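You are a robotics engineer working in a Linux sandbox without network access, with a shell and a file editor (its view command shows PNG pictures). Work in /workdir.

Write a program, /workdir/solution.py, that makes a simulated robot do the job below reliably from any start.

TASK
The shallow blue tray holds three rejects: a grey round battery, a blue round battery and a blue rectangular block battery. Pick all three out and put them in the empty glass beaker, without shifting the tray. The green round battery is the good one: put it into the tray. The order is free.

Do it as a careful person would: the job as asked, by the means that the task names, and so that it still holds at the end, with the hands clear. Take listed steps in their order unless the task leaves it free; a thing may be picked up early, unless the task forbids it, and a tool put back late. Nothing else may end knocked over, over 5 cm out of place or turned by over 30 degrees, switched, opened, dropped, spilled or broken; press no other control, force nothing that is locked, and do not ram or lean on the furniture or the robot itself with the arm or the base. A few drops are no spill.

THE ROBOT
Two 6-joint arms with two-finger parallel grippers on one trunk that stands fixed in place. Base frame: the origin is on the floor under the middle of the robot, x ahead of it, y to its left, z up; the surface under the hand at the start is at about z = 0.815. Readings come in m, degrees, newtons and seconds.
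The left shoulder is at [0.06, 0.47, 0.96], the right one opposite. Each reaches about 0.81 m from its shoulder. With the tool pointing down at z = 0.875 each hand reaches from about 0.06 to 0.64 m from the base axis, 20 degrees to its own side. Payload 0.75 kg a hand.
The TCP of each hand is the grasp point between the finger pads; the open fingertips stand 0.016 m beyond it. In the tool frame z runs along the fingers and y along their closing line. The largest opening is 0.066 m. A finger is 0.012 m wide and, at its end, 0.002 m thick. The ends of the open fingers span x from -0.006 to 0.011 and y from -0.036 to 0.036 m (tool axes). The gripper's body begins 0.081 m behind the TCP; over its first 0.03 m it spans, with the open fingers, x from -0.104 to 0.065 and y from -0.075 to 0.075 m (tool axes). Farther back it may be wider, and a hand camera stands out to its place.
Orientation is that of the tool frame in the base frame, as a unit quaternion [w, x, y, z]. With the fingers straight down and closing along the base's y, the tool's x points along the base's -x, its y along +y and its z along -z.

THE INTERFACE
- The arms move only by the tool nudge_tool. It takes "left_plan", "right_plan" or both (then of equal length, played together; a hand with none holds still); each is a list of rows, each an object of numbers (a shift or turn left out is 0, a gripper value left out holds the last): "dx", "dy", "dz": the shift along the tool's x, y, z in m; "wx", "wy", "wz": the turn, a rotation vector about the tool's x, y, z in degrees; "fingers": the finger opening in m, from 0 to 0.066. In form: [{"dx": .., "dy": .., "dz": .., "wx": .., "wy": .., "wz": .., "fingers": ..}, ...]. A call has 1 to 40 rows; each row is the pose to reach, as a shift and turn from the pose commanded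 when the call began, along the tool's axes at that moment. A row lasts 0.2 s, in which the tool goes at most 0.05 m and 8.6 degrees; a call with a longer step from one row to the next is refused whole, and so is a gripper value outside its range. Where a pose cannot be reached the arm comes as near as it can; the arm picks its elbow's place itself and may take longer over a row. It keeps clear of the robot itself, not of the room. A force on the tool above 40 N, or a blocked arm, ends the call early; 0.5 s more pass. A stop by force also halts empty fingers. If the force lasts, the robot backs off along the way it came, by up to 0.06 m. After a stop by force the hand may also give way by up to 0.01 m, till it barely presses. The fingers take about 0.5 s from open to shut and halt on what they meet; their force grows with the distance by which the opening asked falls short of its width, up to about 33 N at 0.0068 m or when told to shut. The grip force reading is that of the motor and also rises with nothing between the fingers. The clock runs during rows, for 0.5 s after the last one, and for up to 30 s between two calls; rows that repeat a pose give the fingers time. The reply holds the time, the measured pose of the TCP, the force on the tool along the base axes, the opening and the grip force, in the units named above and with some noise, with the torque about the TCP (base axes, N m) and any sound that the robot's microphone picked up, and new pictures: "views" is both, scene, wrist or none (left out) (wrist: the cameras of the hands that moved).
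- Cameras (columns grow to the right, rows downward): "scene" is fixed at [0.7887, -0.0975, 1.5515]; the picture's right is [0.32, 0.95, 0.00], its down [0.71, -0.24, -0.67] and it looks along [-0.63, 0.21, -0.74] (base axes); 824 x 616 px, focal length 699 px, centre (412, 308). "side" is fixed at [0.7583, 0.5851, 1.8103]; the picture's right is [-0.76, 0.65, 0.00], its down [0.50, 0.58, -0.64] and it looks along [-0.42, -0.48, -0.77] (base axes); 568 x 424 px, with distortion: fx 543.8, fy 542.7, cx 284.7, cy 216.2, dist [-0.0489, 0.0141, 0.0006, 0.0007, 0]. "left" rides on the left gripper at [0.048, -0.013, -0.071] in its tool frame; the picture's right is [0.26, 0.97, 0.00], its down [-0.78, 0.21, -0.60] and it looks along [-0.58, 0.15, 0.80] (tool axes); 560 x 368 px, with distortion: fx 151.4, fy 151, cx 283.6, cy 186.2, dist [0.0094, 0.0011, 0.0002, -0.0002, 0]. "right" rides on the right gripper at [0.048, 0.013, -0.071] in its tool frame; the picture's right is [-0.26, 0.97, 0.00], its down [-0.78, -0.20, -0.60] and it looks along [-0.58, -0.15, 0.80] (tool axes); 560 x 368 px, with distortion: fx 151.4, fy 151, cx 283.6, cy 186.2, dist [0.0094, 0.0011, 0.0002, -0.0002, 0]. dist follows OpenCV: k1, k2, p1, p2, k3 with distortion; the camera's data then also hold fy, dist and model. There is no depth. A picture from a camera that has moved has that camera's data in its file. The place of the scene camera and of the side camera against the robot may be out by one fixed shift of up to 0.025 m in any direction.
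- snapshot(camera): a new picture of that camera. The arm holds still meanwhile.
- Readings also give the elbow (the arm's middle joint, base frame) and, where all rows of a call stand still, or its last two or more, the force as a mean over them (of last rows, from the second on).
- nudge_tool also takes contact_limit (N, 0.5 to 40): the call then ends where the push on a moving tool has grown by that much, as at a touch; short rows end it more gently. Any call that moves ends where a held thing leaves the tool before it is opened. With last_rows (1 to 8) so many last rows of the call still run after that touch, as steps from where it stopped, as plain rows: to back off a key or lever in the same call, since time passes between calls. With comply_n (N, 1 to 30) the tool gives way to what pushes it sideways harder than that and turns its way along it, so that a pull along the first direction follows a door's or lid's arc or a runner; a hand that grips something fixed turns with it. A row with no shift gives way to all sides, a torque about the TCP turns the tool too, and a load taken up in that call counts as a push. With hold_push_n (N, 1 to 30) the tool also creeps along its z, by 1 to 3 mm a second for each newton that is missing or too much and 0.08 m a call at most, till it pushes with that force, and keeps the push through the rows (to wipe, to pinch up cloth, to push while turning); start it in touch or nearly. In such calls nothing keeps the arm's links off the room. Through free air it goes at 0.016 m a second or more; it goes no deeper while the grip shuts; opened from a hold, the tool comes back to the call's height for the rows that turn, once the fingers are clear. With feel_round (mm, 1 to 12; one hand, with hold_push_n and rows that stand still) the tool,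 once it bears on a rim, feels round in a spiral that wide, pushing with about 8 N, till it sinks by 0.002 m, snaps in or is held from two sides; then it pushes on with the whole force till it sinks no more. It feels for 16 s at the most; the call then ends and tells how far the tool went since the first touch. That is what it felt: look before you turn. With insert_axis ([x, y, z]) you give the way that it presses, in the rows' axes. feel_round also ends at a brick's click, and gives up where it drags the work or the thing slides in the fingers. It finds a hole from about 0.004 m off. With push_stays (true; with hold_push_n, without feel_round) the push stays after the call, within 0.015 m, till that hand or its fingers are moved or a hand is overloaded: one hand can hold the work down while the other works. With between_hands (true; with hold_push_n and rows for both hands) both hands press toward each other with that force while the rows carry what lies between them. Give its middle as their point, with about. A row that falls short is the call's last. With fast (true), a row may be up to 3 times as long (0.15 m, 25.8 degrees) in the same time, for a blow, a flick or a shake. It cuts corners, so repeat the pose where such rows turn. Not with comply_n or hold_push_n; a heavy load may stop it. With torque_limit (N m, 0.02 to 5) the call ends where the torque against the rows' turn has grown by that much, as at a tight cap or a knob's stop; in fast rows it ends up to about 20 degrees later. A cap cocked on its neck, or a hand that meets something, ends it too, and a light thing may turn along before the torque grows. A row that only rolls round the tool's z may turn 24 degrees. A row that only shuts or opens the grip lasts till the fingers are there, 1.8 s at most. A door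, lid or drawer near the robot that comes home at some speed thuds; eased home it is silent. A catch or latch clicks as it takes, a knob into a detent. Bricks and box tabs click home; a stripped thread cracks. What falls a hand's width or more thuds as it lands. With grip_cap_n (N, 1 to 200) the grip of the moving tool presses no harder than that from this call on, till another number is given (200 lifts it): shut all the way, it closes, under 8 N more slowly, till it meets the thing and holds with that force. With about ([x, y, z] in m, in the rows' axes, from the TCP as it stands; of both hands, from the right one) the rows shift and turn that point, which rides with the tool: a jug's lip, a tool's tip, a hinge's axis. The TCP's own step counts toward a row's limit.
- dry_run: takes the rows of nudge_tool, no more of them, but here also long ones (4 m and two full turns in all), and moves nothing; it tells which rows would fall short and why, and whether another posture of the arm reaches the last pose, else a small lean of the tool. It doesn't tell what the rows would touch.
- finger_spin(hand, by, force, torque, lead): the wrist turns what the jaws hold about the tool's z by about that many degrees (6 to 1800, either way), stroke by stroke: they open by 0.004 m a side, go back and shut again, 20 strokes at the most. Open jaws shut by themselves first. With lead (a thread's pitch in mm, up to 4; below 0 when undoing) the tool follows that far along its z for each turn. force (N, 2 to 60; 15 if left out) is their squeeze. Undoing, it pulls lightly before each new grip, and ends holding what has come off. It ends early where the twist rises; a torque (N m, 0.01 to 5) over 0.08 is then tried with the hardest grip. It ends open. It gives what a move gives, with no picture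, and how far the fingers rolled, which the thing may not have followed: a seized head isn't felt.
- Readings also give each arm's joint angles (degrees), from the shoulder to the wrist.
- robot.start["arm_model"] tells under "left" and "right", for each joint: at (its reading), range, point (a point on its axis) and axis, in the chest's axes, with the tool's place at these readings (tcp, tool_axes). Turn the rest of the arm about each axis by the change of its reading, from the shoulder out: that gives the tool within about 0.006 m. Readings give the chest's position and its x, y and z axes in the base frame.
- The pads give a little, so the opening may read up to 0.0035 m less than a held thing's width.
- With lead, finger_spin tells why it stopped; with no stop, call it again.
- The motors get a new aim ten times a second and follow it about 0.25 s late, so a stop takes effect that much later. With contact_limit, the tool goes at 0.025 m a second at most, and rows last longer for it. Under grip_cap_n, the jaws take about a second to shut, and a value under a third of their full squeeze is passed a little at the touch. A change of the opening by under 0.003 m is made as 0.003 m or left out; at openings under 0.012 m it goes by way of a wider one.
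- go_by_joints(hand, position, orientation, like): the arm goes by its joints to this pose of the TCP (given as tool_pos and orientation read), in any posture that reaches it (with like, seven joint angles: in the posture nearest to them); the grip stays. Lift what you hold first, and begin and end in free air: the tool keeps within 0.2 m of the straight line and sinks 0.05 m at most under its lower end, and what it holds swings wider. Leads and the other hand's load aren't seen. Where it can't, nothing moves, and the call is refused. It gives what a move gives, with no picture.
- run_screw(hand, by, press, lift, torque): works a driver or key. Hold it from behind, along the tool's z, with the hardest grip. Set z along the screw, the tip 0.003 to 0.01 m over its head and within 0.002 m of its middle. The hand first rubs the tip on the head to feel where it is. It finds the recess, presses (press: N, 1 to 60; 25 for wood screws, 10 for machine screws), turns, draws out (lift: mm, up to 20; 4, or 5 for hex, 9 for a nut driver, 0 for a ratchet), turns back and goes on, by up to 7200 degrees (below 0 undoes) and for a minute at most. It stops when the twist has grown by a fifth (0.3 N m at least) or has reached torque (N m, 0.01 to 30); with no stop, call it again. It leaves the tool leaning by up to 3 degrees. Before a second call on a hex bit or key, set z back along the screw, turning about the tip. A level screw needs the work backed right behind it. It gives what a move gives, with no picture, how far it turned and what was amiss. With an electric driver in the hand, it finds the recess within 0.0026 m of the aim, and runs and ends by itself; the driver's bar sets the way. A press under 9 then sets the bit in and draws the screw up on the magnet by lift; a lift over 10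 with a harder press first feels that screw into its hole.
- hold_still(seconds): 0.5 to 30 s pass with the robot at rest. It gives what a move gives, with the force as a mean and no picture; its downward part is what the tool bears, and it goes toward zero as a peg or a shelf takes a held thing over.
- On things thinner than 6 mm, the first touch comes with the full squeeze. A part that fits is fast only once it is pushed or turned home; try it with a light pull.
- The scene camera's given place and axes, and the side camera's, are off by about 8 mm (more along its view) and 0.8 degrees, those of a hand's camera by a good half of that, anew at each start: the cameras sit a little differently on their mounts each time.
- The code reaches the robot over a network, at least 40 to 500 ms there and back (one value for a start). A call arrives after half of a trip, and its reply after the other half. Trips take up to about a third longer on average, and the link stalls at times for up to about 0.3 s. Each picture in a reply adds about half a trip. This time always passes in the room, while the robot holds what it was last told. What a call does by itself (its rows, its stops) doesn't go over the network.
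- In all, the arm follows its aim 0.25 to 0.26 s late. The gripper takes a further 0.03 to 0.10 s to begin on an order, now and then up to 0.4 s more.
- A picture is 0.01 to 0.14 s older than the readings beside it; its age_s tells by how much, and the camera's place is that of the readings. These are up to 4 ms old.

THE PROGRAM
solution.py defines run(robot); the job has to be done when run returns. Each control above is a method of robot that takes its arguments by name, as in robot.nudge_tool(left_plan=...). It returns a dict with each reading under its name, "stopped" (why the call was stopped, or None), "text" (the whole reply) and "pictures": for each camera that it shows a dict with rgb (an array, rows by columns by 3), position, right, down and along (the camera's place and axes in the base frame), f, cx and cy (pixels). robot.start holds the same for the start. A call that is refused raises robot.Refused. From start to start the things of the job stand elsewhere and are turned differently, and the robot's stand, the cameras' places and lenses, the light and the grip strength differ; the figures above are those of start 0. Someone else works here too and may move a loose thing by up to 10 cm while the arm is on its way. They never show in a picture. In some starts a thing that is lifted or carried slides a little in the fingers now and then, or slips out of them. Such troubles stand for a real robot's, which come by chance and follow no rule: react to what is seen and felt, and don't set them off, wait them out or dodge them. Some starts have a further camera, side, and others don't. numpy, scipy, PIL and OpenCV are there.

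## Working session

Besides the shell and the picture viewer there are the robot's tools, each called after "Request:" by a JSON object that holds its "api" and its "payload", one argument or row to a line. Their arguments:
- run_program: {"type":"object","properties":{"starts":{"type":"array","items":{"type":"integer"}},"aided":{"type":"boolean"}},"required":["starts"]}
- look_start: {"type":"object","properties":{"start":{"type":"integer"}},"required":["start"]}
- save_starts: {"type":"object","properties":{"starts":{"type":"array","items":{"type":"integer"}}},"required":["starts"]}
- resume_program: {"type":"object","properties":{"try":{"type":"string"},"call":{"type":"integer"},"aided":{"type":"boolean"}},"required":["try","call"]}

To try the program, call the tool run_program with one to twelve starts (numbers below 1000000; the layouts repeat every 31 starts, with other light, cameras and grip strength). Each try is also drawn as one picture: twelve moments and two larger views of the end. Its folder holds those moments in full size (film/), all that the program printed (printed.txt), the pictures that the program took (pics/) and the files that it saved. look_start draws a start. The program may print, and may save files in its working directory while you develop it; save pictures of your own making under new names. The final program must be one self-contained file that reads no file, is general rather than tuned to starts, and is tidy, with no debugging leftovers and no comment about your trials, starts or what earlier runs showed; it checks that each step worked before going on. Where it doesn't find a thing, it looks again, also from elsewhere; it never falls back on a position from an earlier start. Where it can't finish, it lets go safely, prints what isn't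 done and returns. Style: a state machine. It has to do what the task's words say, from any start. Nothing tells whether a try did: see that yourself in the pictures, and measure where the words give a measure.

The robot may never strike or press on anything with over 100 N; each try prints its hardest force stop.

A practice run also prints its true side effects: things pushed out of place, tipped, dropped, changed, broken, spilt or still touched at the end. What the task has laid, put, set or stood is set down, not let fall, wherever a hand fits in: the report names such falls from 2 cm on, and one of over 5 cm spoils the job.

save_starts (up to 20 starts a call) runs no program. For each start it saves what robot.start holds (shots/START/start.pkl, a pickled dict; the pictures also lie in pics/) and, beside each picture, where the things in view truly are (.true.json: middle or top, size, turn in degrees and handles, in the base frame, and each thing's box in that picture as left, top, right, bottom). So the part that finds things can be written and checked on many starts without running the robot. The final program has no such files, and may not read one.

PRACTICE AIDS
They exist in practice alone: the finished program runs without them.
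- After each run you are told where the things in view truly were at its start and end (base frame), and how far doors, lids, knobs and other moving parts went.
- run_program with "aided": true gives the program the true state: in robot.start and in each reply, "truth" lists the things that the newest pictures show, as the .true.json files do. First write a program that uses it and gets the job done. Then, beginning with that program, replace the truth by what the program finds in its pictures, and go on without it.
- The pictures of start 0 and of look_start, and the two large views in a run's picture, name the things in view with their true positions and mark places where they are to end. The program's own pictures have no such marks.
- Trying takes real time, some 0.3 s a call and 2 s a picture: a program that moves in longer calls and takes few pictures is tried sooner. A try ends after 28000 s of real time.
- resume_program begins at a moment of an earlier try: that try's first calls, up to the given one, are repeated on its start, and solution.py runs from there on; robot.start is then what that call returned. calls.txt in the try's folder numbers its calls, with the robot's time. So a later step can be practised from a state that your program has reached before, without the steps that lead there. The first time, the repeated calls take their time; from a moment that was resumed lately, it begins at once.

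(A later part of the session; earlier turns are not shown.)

```bash
cd /workdir; cat dev/src/f_job.py
```

```text
# ---------------------------------------------------------------- the job

HOVER = 0.06
MOST_SETBACKS = 14
MOST_HEIGHT_ERROR = 0.010
SWEEP = np.vstack([np.zeros(3), circle(0.18, 6)])

# How far the hand's height and tilt may be off when it first looks at a shape, and on a further look close by.
FIRST_LOOK = {'tray': (0.008, 3 * DEG, 3 * DEG), 'beaker': (0.005, 0.5 * DEG, 0.5 * DEG),
              'cell': (0.005, 0, 0), 'block': (0.005, 0, 0)}
FURTHER_LOOK = {'tray': (0.0005, 0.2 * DEG, 0.2 * DEG), 'beaker': (0.002, 0.2 * DEG, 0.2 * DEG),
                'cell': (0.002, 0, 0), 'block': (0.002, 0, 0)}
LEAST_SCORE = {'tray': 0.25, 'beaker': 0.25, 'cell': 0.35, 'block': 0.35}


class State(Enum):
    PREPARE = auto()
    SURVEY = auto()
    CHOOSE = auto()
    APPROACH = auto()
    GRASP = auto()
    CARRY = auto()
    RELEASE = auto()
    VERIFY = auto()
    RECOVER = auto()
    FINISH = auto()
    DONE = auto()


class Job:
    """Each state is a method that does its step, checks it and returns the next state."""

    def __init__(self, robot):
        self.robot = robot
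        self.arms = [Arm(robot, 'left'), Arm(robot, 'right')]
        self.world = {}
        self.to_do = list(BATTERIES)
        self.given_up = {}
        self.overviews = {}
        self.first_overviews = {}
        self.beaker_floor = None
        self.battery = None
        self.place = None
        self.plan = None
        self.replanned = False
        self.setbacks = 0

    def run(self):
        state = State.PREPARE
        while state is not State.DONE:
            try:
                state = getattr(self, state.name.lower())()
            except (Interrupted, self.robot.Refused) as trouble:
                state = self.setback(f'{state.name.lower()} was cut short: {trouble}', State.RECOVER)
        for name, reason in self.given_up.items():
            print(f'Not done: the {name} is not in its place ({reason}).')
        if not self.given_up and not self.to_do:
            print('Done: the three rejects are in the beaker and the green battery is in the tray.')

    def setback(self, what, state=State.SURVEY):
        """Something is not as thought, so nothing that was seen before is trusted any more."""
        print(f'Setback: {what}')
        self.world.clear()
        return self.again(state, 1)

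    def again(self, state, weight=0.25):
        """Go back to that state, unless the job has gone back too often."""
        self.setbacks += weight
        if self.setbacks <= MOST_SETBACKS:
            return state
        self.give_up(self.to_do, 'too many setbacks')
        if self.setbacks > MOST_SETBACKS + 3:
            return State.DONE
        return state if state is State.RECOVER else State.FINISH

    def give_up(self, names, reason):
        self.given_up.update(dict.fromkeys(names, reason))
        self.to_do = [name for name in self.to_do if name not in self.given_up]

    @property
    def due(self):
        """The batteries whose turn it is: the rejects first, so that the good one finds room in the tray."""
        return [name for name in self.to_do if name != GOOD] or self.to_do[:]

    # ------------------------------------------------------------ states

    def prepare(self):
        for arm in self.arms:
            self.arm = arm
            arm.regain()
            arm.travel(arm.rest_place, DOWN, fingers=MAX_OPENING)
            pictures = [self.robot.start['pictures'][arm.name], arm.picture()]
            eye, axes, share = calibrate_mount(pictures, arm.name)
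            if share < 0.7:
                arm.travel(arm.rest_place + [0.05, -0.3 * arm.base[1], -0.07], about(Y, 15 * DEG) @ DOWN)
                eye, axes, share = calibrate_mount(pictures + [arm.picture()], arm.name)
            arm.mount = eye, axes
            arm.park()
        return State.SURVEY

    def survey(self):
        """Find whatever is needed next and has no known place."""
        for arm in self.arms:
            arm.park()
        self.overviews = {name: fixed_view(self.robot.snapshot(camera=name)['pictures'][name])
                          for name in self.robot.start['pictures'] if name not in ('left', 'right')}
        self.first_overviews = self.first_overviews or self.overviews
        for name in ('tray', 'beaker'):
            if name not in self.world and not self.seek(name):
                self.give_up(self.to_do, f'the {name} was not found')
                return State.FINISH
        for view in self.overviews.values():
            align(view, self.world['tray'])
        if self.arm.held is not None:
            return State.CARRY
        for name in self.due:
            if name not in self.world and not self.seek(name):
                if name != GOOD and self.beaker_has_gained():
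                    self.to_do.remove(name)
                else:
                    self.give_up([name], 'it was not found')
        return State.CHOOSE

    def choose(self):
        if GOOD in self.to_do and GOOD in self.world and self.in_tray(self.world[GOOD]):
            self.to_do.remove(GOOD)
        if not self.to_do:
            return State.FINISH
        if any(name not in self.world for name in ('tray', 'beaker', *self.due)):
            return State.SURVEY
        self.battery, self.plan = self.plan_pick(self.arms, self.due)
        if self.plan is None:
            self.give_up(self.due, 'no hand can get at it')
            return State.CHOOSE
        self.use(self.plan.arm)
        self.replanned = False
        return State.APPROACH

    def approach(self):
        """Hover over the battery and see whether the planned grasp still suits it."""
        arm, plan, expected = self.arm, self.plan, self.world[self.battery]
        arm.travel(plan.position + HOVER * Z, plan.axes, fingers=plan.opening, views='wrist')
        if not self.sight_battery(FIRST_LOOK, 0.02):
            return self.lost(self.battery)
        if self.beaker_has_moved():
            return self.lost('beaker')
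        battery = self.world[self.battery]
        axes = about(Z, yaw_change(expected, battery))[None] @ plan.axes
        fit = shifted_grasp if self.replanned else centred_grasp
        self.plan = fit(arm, battery, axes, np.zeros(1), plan.opening, others(self.world, battery.name))
        if self.plan is None:
            self.plan, self.replanned = self.plan_pick([arm], [battery.name])[1], True
        if self.plan is None:
            return self.again(State.CHOOSE)
        suits = self.plan.opening == plan.opening and self.hovers_over(self.plan)
        return State.GRASP if suits else self.again(State.APPROACH)

    def grasp(self):
        arm, opening = self.arm, self.plan.opening
        offset = self.plan.position - grasp_position(self.world[self.battery], self.plan.axes, opening)

        def target(axes):
            return grasp_position(self.world[self.battery], axes, opening) + offset

        in_tray = self.world[self.battery].on_tray_floor
        if not self.close_in(target, lambda: self.sight_battery(FURTHER_LOOK, 0.004), (0.028, LAST_BIT), in_tray):
            arm.lift_off()
            return self.lost(self.battery)
        held = as_held(self.world[self.battery], *arm.pose())
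        arm.set_fingers(0, rows=7)
        if not grips(arm, held):
            arm.set_fingers(opening)
            arm.lift_off()
            self.to_do.sort(key=lambda name: name == self.battery)
            return self.setback(f'the fingers missed the {self.battery}')
        arm.held = held
        del self.world[self.battery]
        arm.lift_off()
        return State.CARRY

    def carry(self):
        """Bring the battery over its place and see whether the planned release still suits."""
        arm = self.arm
        self.place = 'tray' if self.battery == GOOD else 'beaker'
        self.plan = plan_delivery(arm, arm.held, self.world)
        if self.plan is None:
            self.place, self.plan = None, self.plan_relay(arm, arm.held, self.world)
            if self.plan is None:
                self.give_up(self.to_do, f'no place was found for the {self.battery}')
                return State.FINISH
        plan, place = self.plan, self.world.get(self.place)
        arm.travel(plan.position + self.hover_height() * Z, plan.axes, views='wrist')
        if not grips(arm, arm.held):
            return self.setback(f'the {self.battery} has slipped out', State.RECOVER)
        if not self.sight_place(FIRST_LOOK, 0.025):
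            return self.lost(self.place)
        if place is not None:
            self.plan = replace(plan, position=plan.position + self.world[self.place].centre - place.centre)
        return State.RELEASE if self.hovers_over(self.plan) else self.again(State.CARRY)

    def release(self):
        arm, plan = self.arm, self.plan
        spot = plan.position + plan.axes @ arm.held.centre
        if self.place is not None:
            spot = self.world[self.place].local(spot)

        def target(axes):
            middle = spot if self.place is None else self.world[self.place].world(spot)
            if self.place == 'beaker':
                return middle - axes @ arm.held.centre
            return set_down_position(arm.held, axes, np.r_[middle[:2], surface_under(middle, self.world.get('tray'))])

        rise = self.hover_height() - 0.025 if self.place == 'beaker' else 0.03
        if not self.close_in(target, lambda: self.sight_place(FURTHER_LOOK, 0.008), [rise], self.place == 'tray'):
            arm.lift_off()
            return self.lost(self.place)
        if not grips(arm, arm.held):
            return self.setback(f'the {self.battery} has slipped out', State.RECOVER)
        laid, arm.held = arm.held.carried_by(*arm.pose()), None
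        arm.set_fingers(plan.opening)
        arm.lift_off()
        if self.place != 'beaker':
            self.world[self.battery] = standing(laid, self.world.get('tray'))
        return State.VERIFY

    def verify(self):
        """See from above that the battery is where it was let go."""
        if self.place == 'beaker':
            if not self.beaker_has_gained():
                return self.setback(f'the {self.battery} does not show in the beaker')
            self.to_do.remove(self.battery)
            return State.CHOOSE
        laid = self.world.pop(self.battery)
        self.look_for(self.place or self.battery, laid.centre, [laid.centre])
        return self.again(State.CHOOSE)

    def recover(self):
        arm = self.arm
        arm.regain()
        arm.parked = False
        if arm.held is not None and not grips(arm, arm.held):
            arm.held = None
        return State.SURVEY if self.to_do else State.FINISH

    def finish(self):
        """Lay down anything still held and take both hands away."""
        arm = self.arm
        if arm.held is not None:
            plan = self.plan_relay(arm, arm.held, self.world)
            if plan is not None:
                arm.travel(plan.position + 0.03 * Z, plan.axes)
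                arm.creep(plan.position, plan.axes, LAST_BIT)
                arm.sink((plan.position + plan.axes @ TIP)[2])
                arm.held = None
                arm.set_fingers(plan.opening)
                arm.lift_off()
        for arm in self.arms:
            arm.park()
        return State.DONE

    # ------------------------------------------------------------ moving

    def use(self, arm):
        for other in self.arms:
            if other is not arm:
                other.park()
        self.arm = arm

    def hover_height(self):
        """How far above the release pose the hand and its load are well clear of their place."""
        if self.place != 'beaker':
            return HOVER
        held = self.arm.held
        points = np.vstack([tip_corners(self.plan.opening), held.world(held.corners())])
        return self.world['beaker'].top + 0.035 - self.plan.position[2] - lowest(points, self.plan.axes)

    def hovers_over(self, plan):
        position, axes = self.arm.pose()
        wanted = self.arm.within_reach(np.r_[plan.position[:2], position[2]], plan.axes)
        return length(wanted - position) < 0.014 and length(turn_vector(axes.T @ plan.axes)) < 9 * DEG

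    def close_in(self, target, sight, rises, in_tray):
        """Come down to target(axes), looking again at each of the rises above it; False if the way is not as seen.

        In the tray the hand must not end too low, or its fingers would drag the tray along.
        """
        arm, axes = self.arm, self.plan.axes
        for rise in rises:
            arm.creep(target(axes), axes, rise, views='wrist')
            if not sight():
                return False
        for attempt in range(3):
            if attempt:
                arm.lift_off()
            if attempt or rises[-1] > LAST_BIT:
                arm.creep(target(axes), axes, LAST_BIT)
            for _ in range(2):
                axes = arm.pose()[1]
                if arm.line_up(target(axes), axes):
                    break
            left = arm.sink((target(axes) + axes @ TIP)[2])
            if left > -0.0012 or not in_tray:
                break
        return left < 0.009

    def plan_pick(self, arms, names):
        """One of the batteries and its grasp: to take it straight to its place, if possible, and with room to spare."""
        for deliver, tight in ((plan_delivery, False), (self.plan_relay, False), (self.plan_relay, True)):
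            for name in names:
                plan = plan_move(arms, self.world[name], self.world, deliver, tight)
                if plan is not None:
                    return name, plan
        return None, None

    def plan_relay(self, arm, held, world):
        """Lay the battery on bare table where both hands can reach it."""
        spots = combinations(np.arange(0.28, 0.53, 0.04), np.arange(-0.2, 0.21, 0.04), [TABLE])
        spots = spots[np.any([is_bare(view, spots) for view in self.overviews.values()], axis=0)]
        costs = (np.max([length(spots - each.base) for each in self.arms], axis=0) / 0.2) ** 2
        order = np.argsort(costs)[:12]
        return plan_set_down(arm, held, spots[order], costs[order], others(world, held.name)) if len(spots) else None

    # ------------------------------------------------------------ looking

    def lost(self, name):
        return self.setback(f'the {name} is no longer where it was')

    def beaker_has_moved(self):
        """Whether a fixed camera clearly shows the beaker elsewhere than it did in the survey."""
        for name, old in self.overviews.items():
            new = View(self.robot.snapshot(camera=name)['pictures'][name], old.eye, old.axes, old.pivot)
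            (before, sure), (now, surer) = (relocate(view, self.world['beaker'], 0.12) for view in (old, new))
            if min(sure, surer) > 0.45 and length(now.centre - before.centre) > 0.025:
                return True
        return False

    def in_tray(self, thing):
        return 'tray' in self.world and self.world['tray'].surrounds(thing.centre)

    def view(self):
        """The working hand's view, without what its fingers and its load hide."""
        arm, view = self.arm, self.arm.look()
        if arm.held is not None:
            load = arm.held.carried_by(*arm.pose())
            view.hide(load.world(load.corners()), 3)
        return view

    def accept(self, view, thing, score, looks):
        """Fit the thing exactly. If it fits, note its pose and what that tells about the hand's."""
        battery = thing.shape in ('cell', 'block')
        if score < LEAST_SCORE[thing.shape] * (0.5 if battery and looks is FURTHER_LOOK else 1):
            return False
        fitted, skew, share = refine(view, thing, looks[thing.shape])
        # In the tray its rim tells the hand's height better. A battery that tells an unlikely one is propped up.
        if battery and (self.in_tray(thing) or abs(self.arm.skew[0] + skew[0]) > MOST_HEIGHT_ERROR):
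            fitted, skew, share = refine(view, thing, np.zeros(3))
        if share < (0.25 if battery else 0.55):
            return False
        self.arm.adjust(view, skew)
        if thing.shape == 'tray' and 'tray' in self.world:
            old = self.world['tray']
            spin = about(Z, yaw_change(old, fitted))
            for name, item in self.world.items():
                if name in BATTERIES and self.in_tray(item):
                    self.world[name] = item.at(fitted.centre + spin @ (item.centre - old.centre), spin @ item.axes)
        self.world[thing.name] = standing(fitted, self.world.get('tray')) if battery else fitted
        return True

    def sight(self, view, name, looks, radius):
        """Update a thing that should be within radius of its noted place; False if it is not there."""
        thing = self.world[name]
        if name == 'tray':
            shifted, score = (thing, 1) if looks is FURTHER_LOOK else relocate(view, thing, radius)
            better = max((thing, shifted), key=lambda guess: refine(view, guess, looks['tray'])[2])
            return self.accept(view, better, score, looks)
        if name in self.to_do and looks is FIRST_LOOK:
            found = locate(view, MODELS[name], self.world.get('tray'), [(thing.centre, radius)])
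            # In doubt, it still lies on the same side.
            merits = [clarity(view, *entry) + 0.06 * np.isclose(entry[0].half_height, thing.half_height) for entry in found]
            return self.accept(view, *found[np.argmax(merits)], looks)
        return self.accept(view, *relocate(view, thing, radius), looks)

    def sight_battery(self, looks, radius):
        view = self.view()
        if self.in_tray(self.world[self.battery]):
            if not self.sight(view, 'tray', looks, radius) and looks is FIRST_LOOK:
                return False
            radius = min(radius, 0.012)
        return self.sight(view, self.battery, looks, radius)

    def sight_place(self, looks, radius):
        view = self.view()
        return self.place is None or self.sight(view, self.place, looks, radius)

    def look_at(self, point, slant=0):
        """The view of a hand from above the point; None if no hand gets there.

        A slanted look comes from another side after each setback.
        """
        way = about(Z, 2.4 * self.setbacks) @ about(Y, slant) @ -Z
        plan = plan_look(self.arms if self.arm.held is None else [self.arm], point, way)
        if plan is None:
            return None
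        self.use(plan.arm)
        self.arm.travel(plan.position, plan.axes, views='wrist', **self.arm.open_if_empty)
        return self.view()

    def look_for(self, name, point, hints):
        """Look from above the point for the thing, anywhere in the picture."""
        model = MODELS[name]
        view = self.look_at(np.r_[point[:2], TABLE + 2 * model.half[2]], 22 * DEG * (self.setbacks >= 2))
        if view is None:
            return False
        if name not in BATTERIES:
            found = [entry for entry in candidates(view, model) if entry[1] > 0.4]
        else:
            if self.world['tray'].side_distance(point) > 0.03 or not self.sight(view, 'tray', FIRST_LOOK, 0.025):
                view.hide(self.world['tray'].world(self.world['tray'].corners()), 0)
            self.hide_known(view, name)
            found = clear_batteries(view, model, self.world['tray'], hints)
        seen = any(self.accept(view, thing, score, FIRST_LOOK) for thing, score in found[:2])
        if seen and name == 'tray':
            self.list_tray(view)
        if seen and name == 'beaker' and self.beaker_floor is None:
            self.beaker_floor = beaker_floor(view, self.world[name])
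        return seen

    def hide_known(self, view, name):
        """Leave out the things that could be taken for the named battery."""
        if name in BATTERIES:
            for thing in others(self.world, name):
                if thing.shape != 'tray':
                    view.hide(thing.world(thing.corners()), 0)

    def list_tray(self, view):
        """Note the batteries that lie in the tray."""
        tray = self.world['tray']
        view.clear *= tray_area(view, tray)
        wanted = [MODELS[name] for name in self.to_do if name != getattr(self.arm.held, 'name', None)]
        for colour in ('blue', 'green', 'grey'):
            for battery, score in read_tray(view, [model for model in wanted if model.colour == colour], tray)[0]:
                if self.accept(view, battery, score, FIRST_LOOK):
                    view.hide(battery.world(battery.corners()), 0)

    def hints(self, name):
        """Where the fixed cameras suggest the thing. A reject is in the tray, or where something has changed."""
        tray, found = self.world.get('tray'), []
        for camera, overview in self.overviews.items():
            view = copy.deepcopy(overview)
            self.hide_known(view, name)
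            if name in REJECTS:
                view.clear *= view.differs_from(self.first_overviews[camera]) | tray_area(view, tray)
            found += [(clarity(view, thing, score), thing.centre) for thing, score in candidates(view, MODELS[name], tray)
                      if score > LEAST_SCORE[thing.shape]]
        points = []
        for _, centre in sorted(found, key=lambda entry: -entry[0]):
            if all(length(centre - point) > 0.05 for point in points):
                points.append(centre)
        return points[:3]

    def seek(self, name):
        """Look for the thing where there are hints of it, and then all round the tray."""
        middle = self.world['tray'].centre if 'tray' in self.world else np.r_[np.mean(WORK_AREA, axis=1), TABLE]
        hints = self.hints(name)
        return any(self.look_for(name, point, hints) for point in (*hints, *(middle + SWEEP)))

    def beaker_has_gained(self):
        """Whether something has come to lie in the beaker since the last look into it."""
        beaker = self.world['beaker']
        view = self.look_at(beaker.centre + beaker.half[2] * Z)
        if view is None or not self.sight(view, 'beaker', FIRST_LOOK, 0.05):
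            return False
        before, self.beaker_floor = self.beaker_floor, beaker_floor(view, self.world['beaker'])
        return has_gained(before, self.beaker_floor)


def grips(arm, held):
    return -0.0045 < arm.opening - width_of(held) < 0.004


def yaw_change(before, after):
    """The smallest turn about the vertical that lays one pose of a symmetric thing on the other."""
    k = np.abs(before.axes[2]).argmin() if before.shape == 'block' else 0
    a, b = before.axes[:, k], after.axes[:, k]
    return (np.arctan2(np.cross(a, b)[2], a @ b) + np.pi / 2) % np.pi - np.pi / 2


def fixed_view(picture):
    axes = Rotation.from_matrix(np.array([picture['right'], picture['down'], picture['along']]).T).as_matrix()
    eye = np.array(picture['position'], float)
    return View(picture, eye, axes, eye)


def align(view, tray):
    """Shift a fixed camera so that it sees the tray where the hand's camera does."""
    seen, score = relocate(view, tray, 0.06)
    if score > 0.3:
        view.eye = view.eye + tray.centre - seen.centre


def run(robot):
    Job(robot).run()
```

```bash
cd /workdir; cat dev/src/b_things.py dev/src/d_arm.py
```

```text
# ---------------------------------------------------------------- the things of the job

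# By the light and what it lies on, a grey thing stands out at one or another of these levels of brightness.
GREYS = {'near black': 0.35, 'dark grey': 0.47, 'grey': 0.65, 'light grey': 0.9}


@dataclass(eq=False)
class Thing:
    """A shape of known size at a pose. A cell's x runs toward its cap, a block's z toward its terminals."""
    name: str
    shape: str
    colour: str
    half: np.ndarray
    centre: np.ndarray = None
    axes: np.ndarray = None

    def at(self, centre, axes):
        return replace(self, centre=centre, axes=axes)

    def seen_from(self, position, axes):
        return self.at((self.centre - position) @ axes, axes.T @ self.axes)

    def carried_by(self, position, axes):
        return self.at(position + axes @ self.centre, axes @ self.axes)

    def local(self, points):
        return (points - self.centre) @ self.axes

    def world(self, points):
        return self.centre + points @ self.axes.T

    @property
    def half_height(self):
        rise = np.abs(self.axes[2])
        if self.shape == 'cell':
            return rise[0] * self.half[0] + np.hypot(rise[1], rise[2]) * self.half[1]
        return rise @ self.half

    @property
    def top(self):
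        return self.centre[2] + self.half_height

    @property
    def bottom(self):
        return self.centre[2] - self.half_height

    @property
    def on_tray_floor(self):
        return self.bottom > TABLE + TRAY_FLOOR / 2

    def rests(self):
        """The ways it can lie on a level surface."""
        if self.shape == 'block':
            return [np.eye(3), about(X, 90 * DEG), about(Y, 90 * DEG)]
        return [np.eye(3)]

    def shades(self):
        return [replace(self, colour=colour) for colour in GREYS] if self.colour in GREYS else [self]

    def corners(self):
        """Points, in its own frame, whose hull is the thing."""
        a, b, c = self.half
        if self.shape == 'tray':
            return np.vstack([rounded_rectangle(a, b, TRAY_CORNER, c),
                              rounded_rectangle(a - TRAY_TAPER, b - TRAY_TAPER, TRAY_CORNER - TRAY_TAPER, -c)])
        if self.shape == 'block':
            return np.vstack([rounded_rectangle(a, b, 0.002, z) for z in (-c, c)])
        if self.shape == 'cell':
            return np.vstack([np.roll(circle(b, 12), 1, axis=1) + end * X for end in (-a, a)])
        return np.vstack([circle(a, 24) + end * Z for end in (-c, c)])

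    def outline(self, eye, count):
        """Points and normals of the contour that shows best: silhouette, a cell's sleeve, the beaker's rim."""
        own_eye = self.local(eye)
        if self.shape == 'beaker':
            contour = circle(RIM_RADIUS, 72) + self.half[2] * Z
        elif self.shape == 'cell':
            facing = unit(own_eye * [0, 1, 1])
            angles = np.linspace(-90, 90, 9)[:, None] * DEG
            arc = self.half[1] * (np.cos(angles) * facing + np.sin(angles) * np.cross(X, facing))
            contour = np.vstack([arc + SLEEVE[0] * X, arc[::-1] + SLEEVE[1] * X])
        else:
            corners = self.corners()
            contour = corners[hull_order(corners, own_eye)]
        return trace(self.world(contour), eye, count)

    def rim_edges(self, eye):
        """The tray's rim where it stands out: its outer edge, or its inner edge on walls that face the eye."""
        a, b, c = self.half - TRAY_BEAD
        points, normals = trace(self.world(rounded_rectangle(a, b, TRAY_CORNER - TRAY_BEAD, c)), eye, 160)
        beyond = self.side_distance(points + 0.001 * unit(eye - points)) - self.side_distance(points)
        normals[beyond > 0.00015] *= -1
        return points + TRAY_BEAD * normals, normals

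    def side_distance(self, points):
        """Level distance from the outer side of the tray or the beaker; below zero within."""
        flat = self.local(points)[..., :2]
        if self.shape == 'tray':
            return corner_distance(np.abs(flat) - self.half[:2] + TRAY_CORNER) - TRAY_CORNER
        return length(flat) - self.half[0]

    def surrounds(self, point):
        return self.shape in ('tray', 'beaker') and self.side_distance(point) < -TRAY_WALL

    def distance(self, points, within):
        """Distance of points from the thing; from within the tray, from all that lies beyond its wall."""
        own = np.abs(self.local(points))
        if self.shape == 'block':
            return corner_distance(own - self.half)
        if self.shape == 'cell':
            return corner_distance(np.stack([own[..., 0], length(own[..., 1:])], -1) - self.half[:2])
        side = self.side_distance(points)
        if within:
            side = -side - TRAY_WALL if self.shape == 'tray' else np.maximum(side, BEAKER_BORE - self.half[0] - side)
        return corner_distance(np.stack([side, points[..., 2] - self.top], -1))


CELL_HALF = np.array([0.025, 0.007, 0.007])
MODELS = {thing.name: thing for thing in (
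    Thing('tray', 'tray', 'teal', np.array([0.0425, 0.065, 0.009])),
    Thing('beaker', 'beaker', 'glass', np.array([0.036, 0.036, 0.0475])),
    Thing('block battery', 'block', 'blue', np.array([0.013, 0.009, 0.0225])),
    Thing('blue battery', 'cell', 'blue', CELL_HALF),
    Thing('grey battery', 'cell', 'grey', CELL_HALF),
    Thing('green battery', 'cell', 'green', CELL_HALF))}
REJECTS = ('block battery', 'blue battery', 'grey battery')
GOOD = 'green battery'
BATTERIES = (*REJECTS, GOOD)


# ---------------------------------------------------------------- the arms

SHOULDER, ELBOW = 1, 2
CRUISE = TABLE + 0.165
JOINT_LOW = np.array([-170, -95, 10, -110, 15, -165]) * DEG
JOINT_HIGH = np.array([170, 66, 170, 110, 120, 165]) * DEG
USUAL_LAG = np.array([[-0.12, -2.2, -0.8, -0.15, -0.18, -0.2], [0.12, -0.4, -0.15, 0.12, 0.18, 0.15]]) * DEG
LAG_RANGE = np.array([0.6, 2.5, 1.2, 0.6, 0.9, 0.8]) * DEG
GRIP_FORCE = 60
LAST_BIT = 0.012


def stretch(height):
    """How far from the shoulder the wrist may go at that height above it.

    Only work near the table gets the full reach: in a nearly straight arm, friction reads as a large force.
    """
    return np.interp(height, [0.11, 0.21], [0.592, 0.572])


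class Interrupted(Exception):
    """A move ended before its last row."""


class Arm:
    """One arm. Poses are those of the real hand: the readings, corrected by what its camera has shown.

    A joint stops short of its aim by friction and sag. That lag is kept for either way of turning,
    measured anew after each move and added to the next aim.
    """

    def __init__(self, robot, name):
        self.robot, self.name = robot, name
        model, chest = robot.start['arm_model'][name], np.array(robot.start['chest position'])
        points = np.array(model['point'])
        upper = points[3] - points[1]
        self.base = chest + points[1]
        self.upper, self.fore, self.hand = length(np.array([upper, points[5] - points[3], model['tcp'] - points[5]]))
        self.crook = np.arctan2(upper @ np.cross(model['axis'][1], Z), upper[2]) - model['at'][1] * DEG
        self.mount = nominal_mount(name)
        self.skew = np.zeros(3)
        self.lag = USUAL_LAG.copy()
        self.rising = np.zeros(6, int)
        self.held = None
        self.parked = False
        self.note(robot.start)
        self.aim = self.q.copy()

    def forward(self, q):
        upper, fore = q[1] + self.crook, q[1] + q[2]
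        wrist = (self.upper * np.array([np.sin(upper), 0, np.cos(upper)])
                 + self.fore * np.array([np.sin(fore), 0, np.cos(fore)]))
        waist = about(Z, q[0])
        axes = waist @ about(Y, fore) @ Rotation.from_euler('ZYZ', q[3:]).as_matrix()
        return self.base + waist @ wrist + self.hand * axes[:, 2], axes

    def inverse(self, position, axes):
        wrist = position - self.hand * axes[..., 2] - self.base
        span = length(wrist)
        waist = np.arctan2(wrist[..., 1], wrist[..., 0])
        polar = np.arccos(wrist[..., 2] / span)
        excess = self.upper ** 2 - self.fore ** 2
        shoulder = polar - np.arccos(np.clip((span ** 2 + excess) / (2 * self.upper * span), -1, 1)) - self.crook
        fore = polar + np.arccos(np.clip((span ** 2 - excess) / (2 * self.fore * span), -1, 1))
        rest = about(Y, -fore) @ about(Z, -waist) @ axes
        return np.stack([waist, shoulder, fore - shoulder, np.arctan2(rest[..., 1, 2], rest[..., 0, 2]),
                         np.arccos(np.clip(rest[..., 2, 2], -1, 1)), np.arctan2(rest[..., 2, 1], -rest[..., 2, 0])], -1)

    @property
    def tilt(self):
        return turn([self.skew[1], self.skew[2], 0])

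    def pose(self, q=None):
        position, axes = self.forward(self.q if q is None else q)
        return position + self.skew[0] * Z, self.tilt @ axes

    def tip(self, q=None):
        position, axes = self.pose(q)
        return position + axes @ TIP

    @property
    def radius(self):
        return length((self.tip() - self.base)[:2])

    def joints(self, position, axes):
        return self.inverse(position - self.skew[0] * Z, self.tilt.T @ axes)

    def to_wrist(self, position, axes):
        return position - self.skew[0] * Z - self.hand * axes[..., 2] @ self.tilt - self.base

    def within_reach(self, position, axes):
        """The position, drawn level toward the shoulder as far as it takes to reach it."""
        wrist = self.to_wrist(position, axes)
        level = wrist * [1, 1, 0]
        beyond = length(level) - np.sqrt(np.maximum(stretch(wrist[..., 2]) ** 2 - wrist[..., 2] ** 2, 0))
        return position - unit(level) * np.maximum(beyond, 0)[..., None]

    def strain(self, position, axes):
        """A cost for poses near the end of the reach or of a joint's range; infinite beyond."""
        q, wrist = self.joints(position, axes), self.to_wrist(position, axes)
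        span = length(wrist)
        room = np.minimum(q - JOINT_LOW, JOINT_HIGH - q)
        cost = (np.maximum(span - 0.57, 0) / 0.012) ** 2 + np.sum(np.maximum(1 - room[..., 3:] / (20 * DEG), 0) ** 2, -1)
        possible = (span < stretch(wrist[..., 2]) - 0.002) & (room.min(-1) > 0)
        return np.where(possible, cost + (q[..., 5] / (150 * DEG)) ** 2, np.inf)

    def with_fixed_elbow(self, q, position, axes):
        """Joints near q that put the fingertips where that pose has them; the tool may lean a little."""
        free = [0, 1, 3, 4, 5]

        def miss(joints):
            return np.r_[position + axes @ TIP - self.tip(joints), 0.005 * turn_vector(axes @ self.pose(joints)[1].T)]

        q = q.copy()
        for _ in range(4):
            error = miss(q)
            slopes = np.stack([(error - miss(q + 1e-5 * np.eye(6)[k])) / 1e-5 for k in free], 1)
            q[free] += np.linalg.lstsq(slopes, error, rcond=None)[0]
        return q

    def note(self, reply):
        w, x, y, z = reply[self.name + '_orientation']
        self.q = self.inverse(np.array(reply[self.name + '_tool_pos']), Rotation.from_quat([x, y, z, w]).as_matrix())
        self.opening = reply[self.name + '_grip_width']
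        self.reply = reply

    def send(self, aims, **options):
        """Play aims, given as joint angles, as rows of nudge_tool."""
        fingers = {'fingers': float(options.pop('fingers'))} if 'fingers' in options else {}
        self.parked = False
        for first in range(0, len(aims), 40):
            start, start_axes = self.forward(self.aim)
            rows = []
            for aim in aims[first:first + 40]:
                position, axes = self.forward(aim)
                values = np.r_[(position - start) @ start_axes, turn_vector(start_axes.T @ axes) / DEG]
                rows.append(dict(zip(('dx', 'dy', 'dz', 'wx', 'wy', 'wz'), map(float, values)), **fingers))
            self.note(self.robot.nudge_tool(**{self.name + '_plan': rows}, **options))
            self.aim = aim
            if self.reply['stopped']:
                raise Interrupted(self.reply['stopped'])

    def follow(self, path, **options):
        """Bring the joints themselves along the path, and come to rest."""
        aims, aim, last = [], self.aim, self.q
        for q in path:
            moves = np.abs(q - last) > 0.03 * DEG
            self.rising = np.where(moves, q > last, self.rising)
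            last = np.where(moves, q, last)
            following = np.where(moves, q + self.lag[self.rising, range(6)], aim)
            count = self.rows_between(aim, following, 0.045, 8 * DEG)
            aims += list(np.linspace(aim, following, count + 1)[1:])
            aim = following
        self.send(aims + [aim] * 2, **options)
        self.lag[self.rising, range(6)] = self.aim - self.q
        self.lag = np.clip(self.lag, USUAL_LAG - LAG_RANGE, USUAL_LAG + LAG_RANGE)

    def rows_between(self, a, b, shift, angle):
        (start, start_axes), (end, end_axes) = self.forward(a), self.forward(b)
        turned = max(length(turn_vector(start_axes.T @ end_axes)), np.abs(b - a).max() / 2)
        return int(max(length(end - start) / shift, turned / angle)) + 1

    def column(self, q):
        """Joints on the way from q straight up to cruising height."""
        position, axes = self.pose(q)
        rise = CRUISE - self.tip(q)[2]
        steps = np.linspace(0, rise, int(rise / 0.02) + 2) if rise > 0.003 else [0]
        return [self.joints(self.within_reach(position + step * Z, axes), axes) for step in steps]

    def crossing(self, a, b):
        """Joints on a straight way from a to b that starts and ends softly."""
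        start, end = self.pose(a)[0], self.pose(b)[0]
        path = []
        for phase in np.linspace(0, np.pi, self.rows_between(a, b, 0.022, 4.5 * DEG) + 2)[1:]:
            share = (1 - np.cos(phase)) / 2
            axes = self.pose(a + share * (b - a))[1]
            path.append(self.joints(self.within_reach(start + share * (end - start), axes), axes))
        return path

    def travel(self, position, axes, **options):
        """Go up, across above everything of the job, and down to the pose. The fingers move only once they are up."""
        up = self.column(self.q)
        if len(up) > 1:
            self.follow(up[1:])
        if self.tip(self.aim - USUAL_LAG[self.rising, range(6)])[2] > self.tip()[2] + 0.008:
            self.restate(self.aim)
        self.lag = USUAL_LAG.copy()
        down = self.column(self.joints(self.within_reach(position, axes), axes))[::-1]
        self.follow(self.crossing(self.q, down[0]) + down[1:], **options)

    def restate(self, aim):
        """Give the aim outright. Rows only count from the last aim, which the robot changes when it gives way."""
        position, axes = self.forward(aim)
        x, y, z, w = Rotation.from_matrix(axes).as_quat().tolist()
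        self.note(self.robot.go_by_joints(hand=self.name, position=position.tolist(), orientation=[w, x, y, z],
                                          like=self.reply[self.name + '_joint angles']))
        self.aim = aim
        self.rising = (self.aim - self.q > USUAL_LAG.mean(0)).astype(int)

    def creep(self, position, axes, rise, **options):
        """A short, exact move to that far above the pose, from where sink() leads to it.

        The elbow keeps still, so that its play stays out of it.
        """
        arc = min(rise, LAST_BIT)
        goal = self.with_fixed_elbow(self.q, position + (rise - arc) * Z, axes)
        goal[SHOULDER] -= arc / self.radius
        self.follow(np.linspace(self.q, goal, self.rows_between(self.q, goal, 0.005, 2 * DEG) + 1)[1:], **options)

    def line_up(self, position, axes):
        """Whether the shoulder alone would bring the fingertips to that pose; if not, turn the other joints to suit."""
        goal = self.with_fixed_elbow(self.q, position, axes)
        goal[SHOULDER] = self.q[SHOULDER]
        if length(self.tip(goal) - self.tip()) < 0.0022:
            return True
        self.follow([goal])
        return False

    def sink(self, height):
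        """Lower the fingertips to that height by the shoulder alone, in steps that make up for its sticking.

        Returns how far above it they have ended, which is more than a little only if they stand on something.
        """
        down = np.eye(6)[SHOULDER] / self.radius
        aim = self.aim.copy()
        aim[SHOULDER] = max(aim[SHOULDER], self.q[SHOULDER] + self.lag[1, SHOULDER])
        left, owed = self.tip()[2] - height, 0
        while left > 0.0016:
            if owed > 1.2 * DEG * self.radius:
                self.send([aim - owed * down] * 2)
                break
            step = max(left - owed - 0.005, 0.0015)
            aim = aim + step * down
            self.send([aim] * 2)
            sunk = left - (self.tip()[2] - height)
            left, owed = left - sunk, max(owed + step - sunk, 0)
        return left

    def lift_off(self):
        """Start upward by the shoulder alone, so that nothing is dragged while its friction turns round."""
        height, aim = self.tip()[2], self.aim.copy()
        aim[SHOULDER] = min(aim[SHOULDER], self.q[SHOULDER] + 0.8 * self.lag[0, SHOULDER])
        for _ in range(6):
            aim = aim - 0.7 * DEG * np.eye(6)[SHOULDER]
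            self.send(list(np.linspace(self.aim, aim, 4)[1:]))
            if self.tip()[2] > height + 0.003:
                break
        self.rising[SHOULDER] = 0
        self.lag[0, SHOULDER] = self.aim[SHOULDER] - self.q[SHOULDER]

    def set_fingers(self, opening, rows=4):
        self.send([self.aim] * rows, fingers=np.clip(opening, 0, MAX_OPENING), grip_cap_n=GRIP_FORCE)

    def look(self):
        """The view of the hand's camera, without what the fingers hide."""
        picture = (self.reply.get('pictures') or {}).get(self.name) or self.picture()
        position, axes = self.pose()
        view = View(picture, position + axes @ self.mount[0], axes @ self.mount[1], position)
        hide_fingers(view, position, axes, self.opening)
        return view

    def picture(self):
        return self.robot.snapshot(camera=self.name)['pictures'][self.name]

    def adjust(self, view, skew):
        view.correct(skew)
        self.skew = self.skew + skew

    @property
    def rest_place(self):
        return np.array([0.28, 0.9 * self.base[1], TABLE + 0.27])

    @property
    def open_if_empty(self):
        return {'fingers': MAX_OPENING} if self.held is None else {}

    def park(self):
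        if not self.parked:
            self.travel(self.rest_place, DOWN, **self.open_if_empty)
            self.parked = True

    def regain(self):
        """Get clear of the table and give the arm a known aim, when its aim is not known."""
        position, axes = self.pose()
        if position[2] < CRUISE:
            lifted = self.within_reach(np.r_[position[:2], CRUISE + 0.04], axes)
            rows = [dict(zip(('dx', 'dy', 'dz'), map(float, share * (lifted - position) @ axes)))
                    for share in np.linspace(0, 1, 11)[1:]]
            self.note(self.robot.nudge_tool(**{self.name + '_plan': rows}))
            position, axes = self.pose()
        self.restate(self.joints(self.within_reach(position + 0.03 * Z, axes), axes))
```

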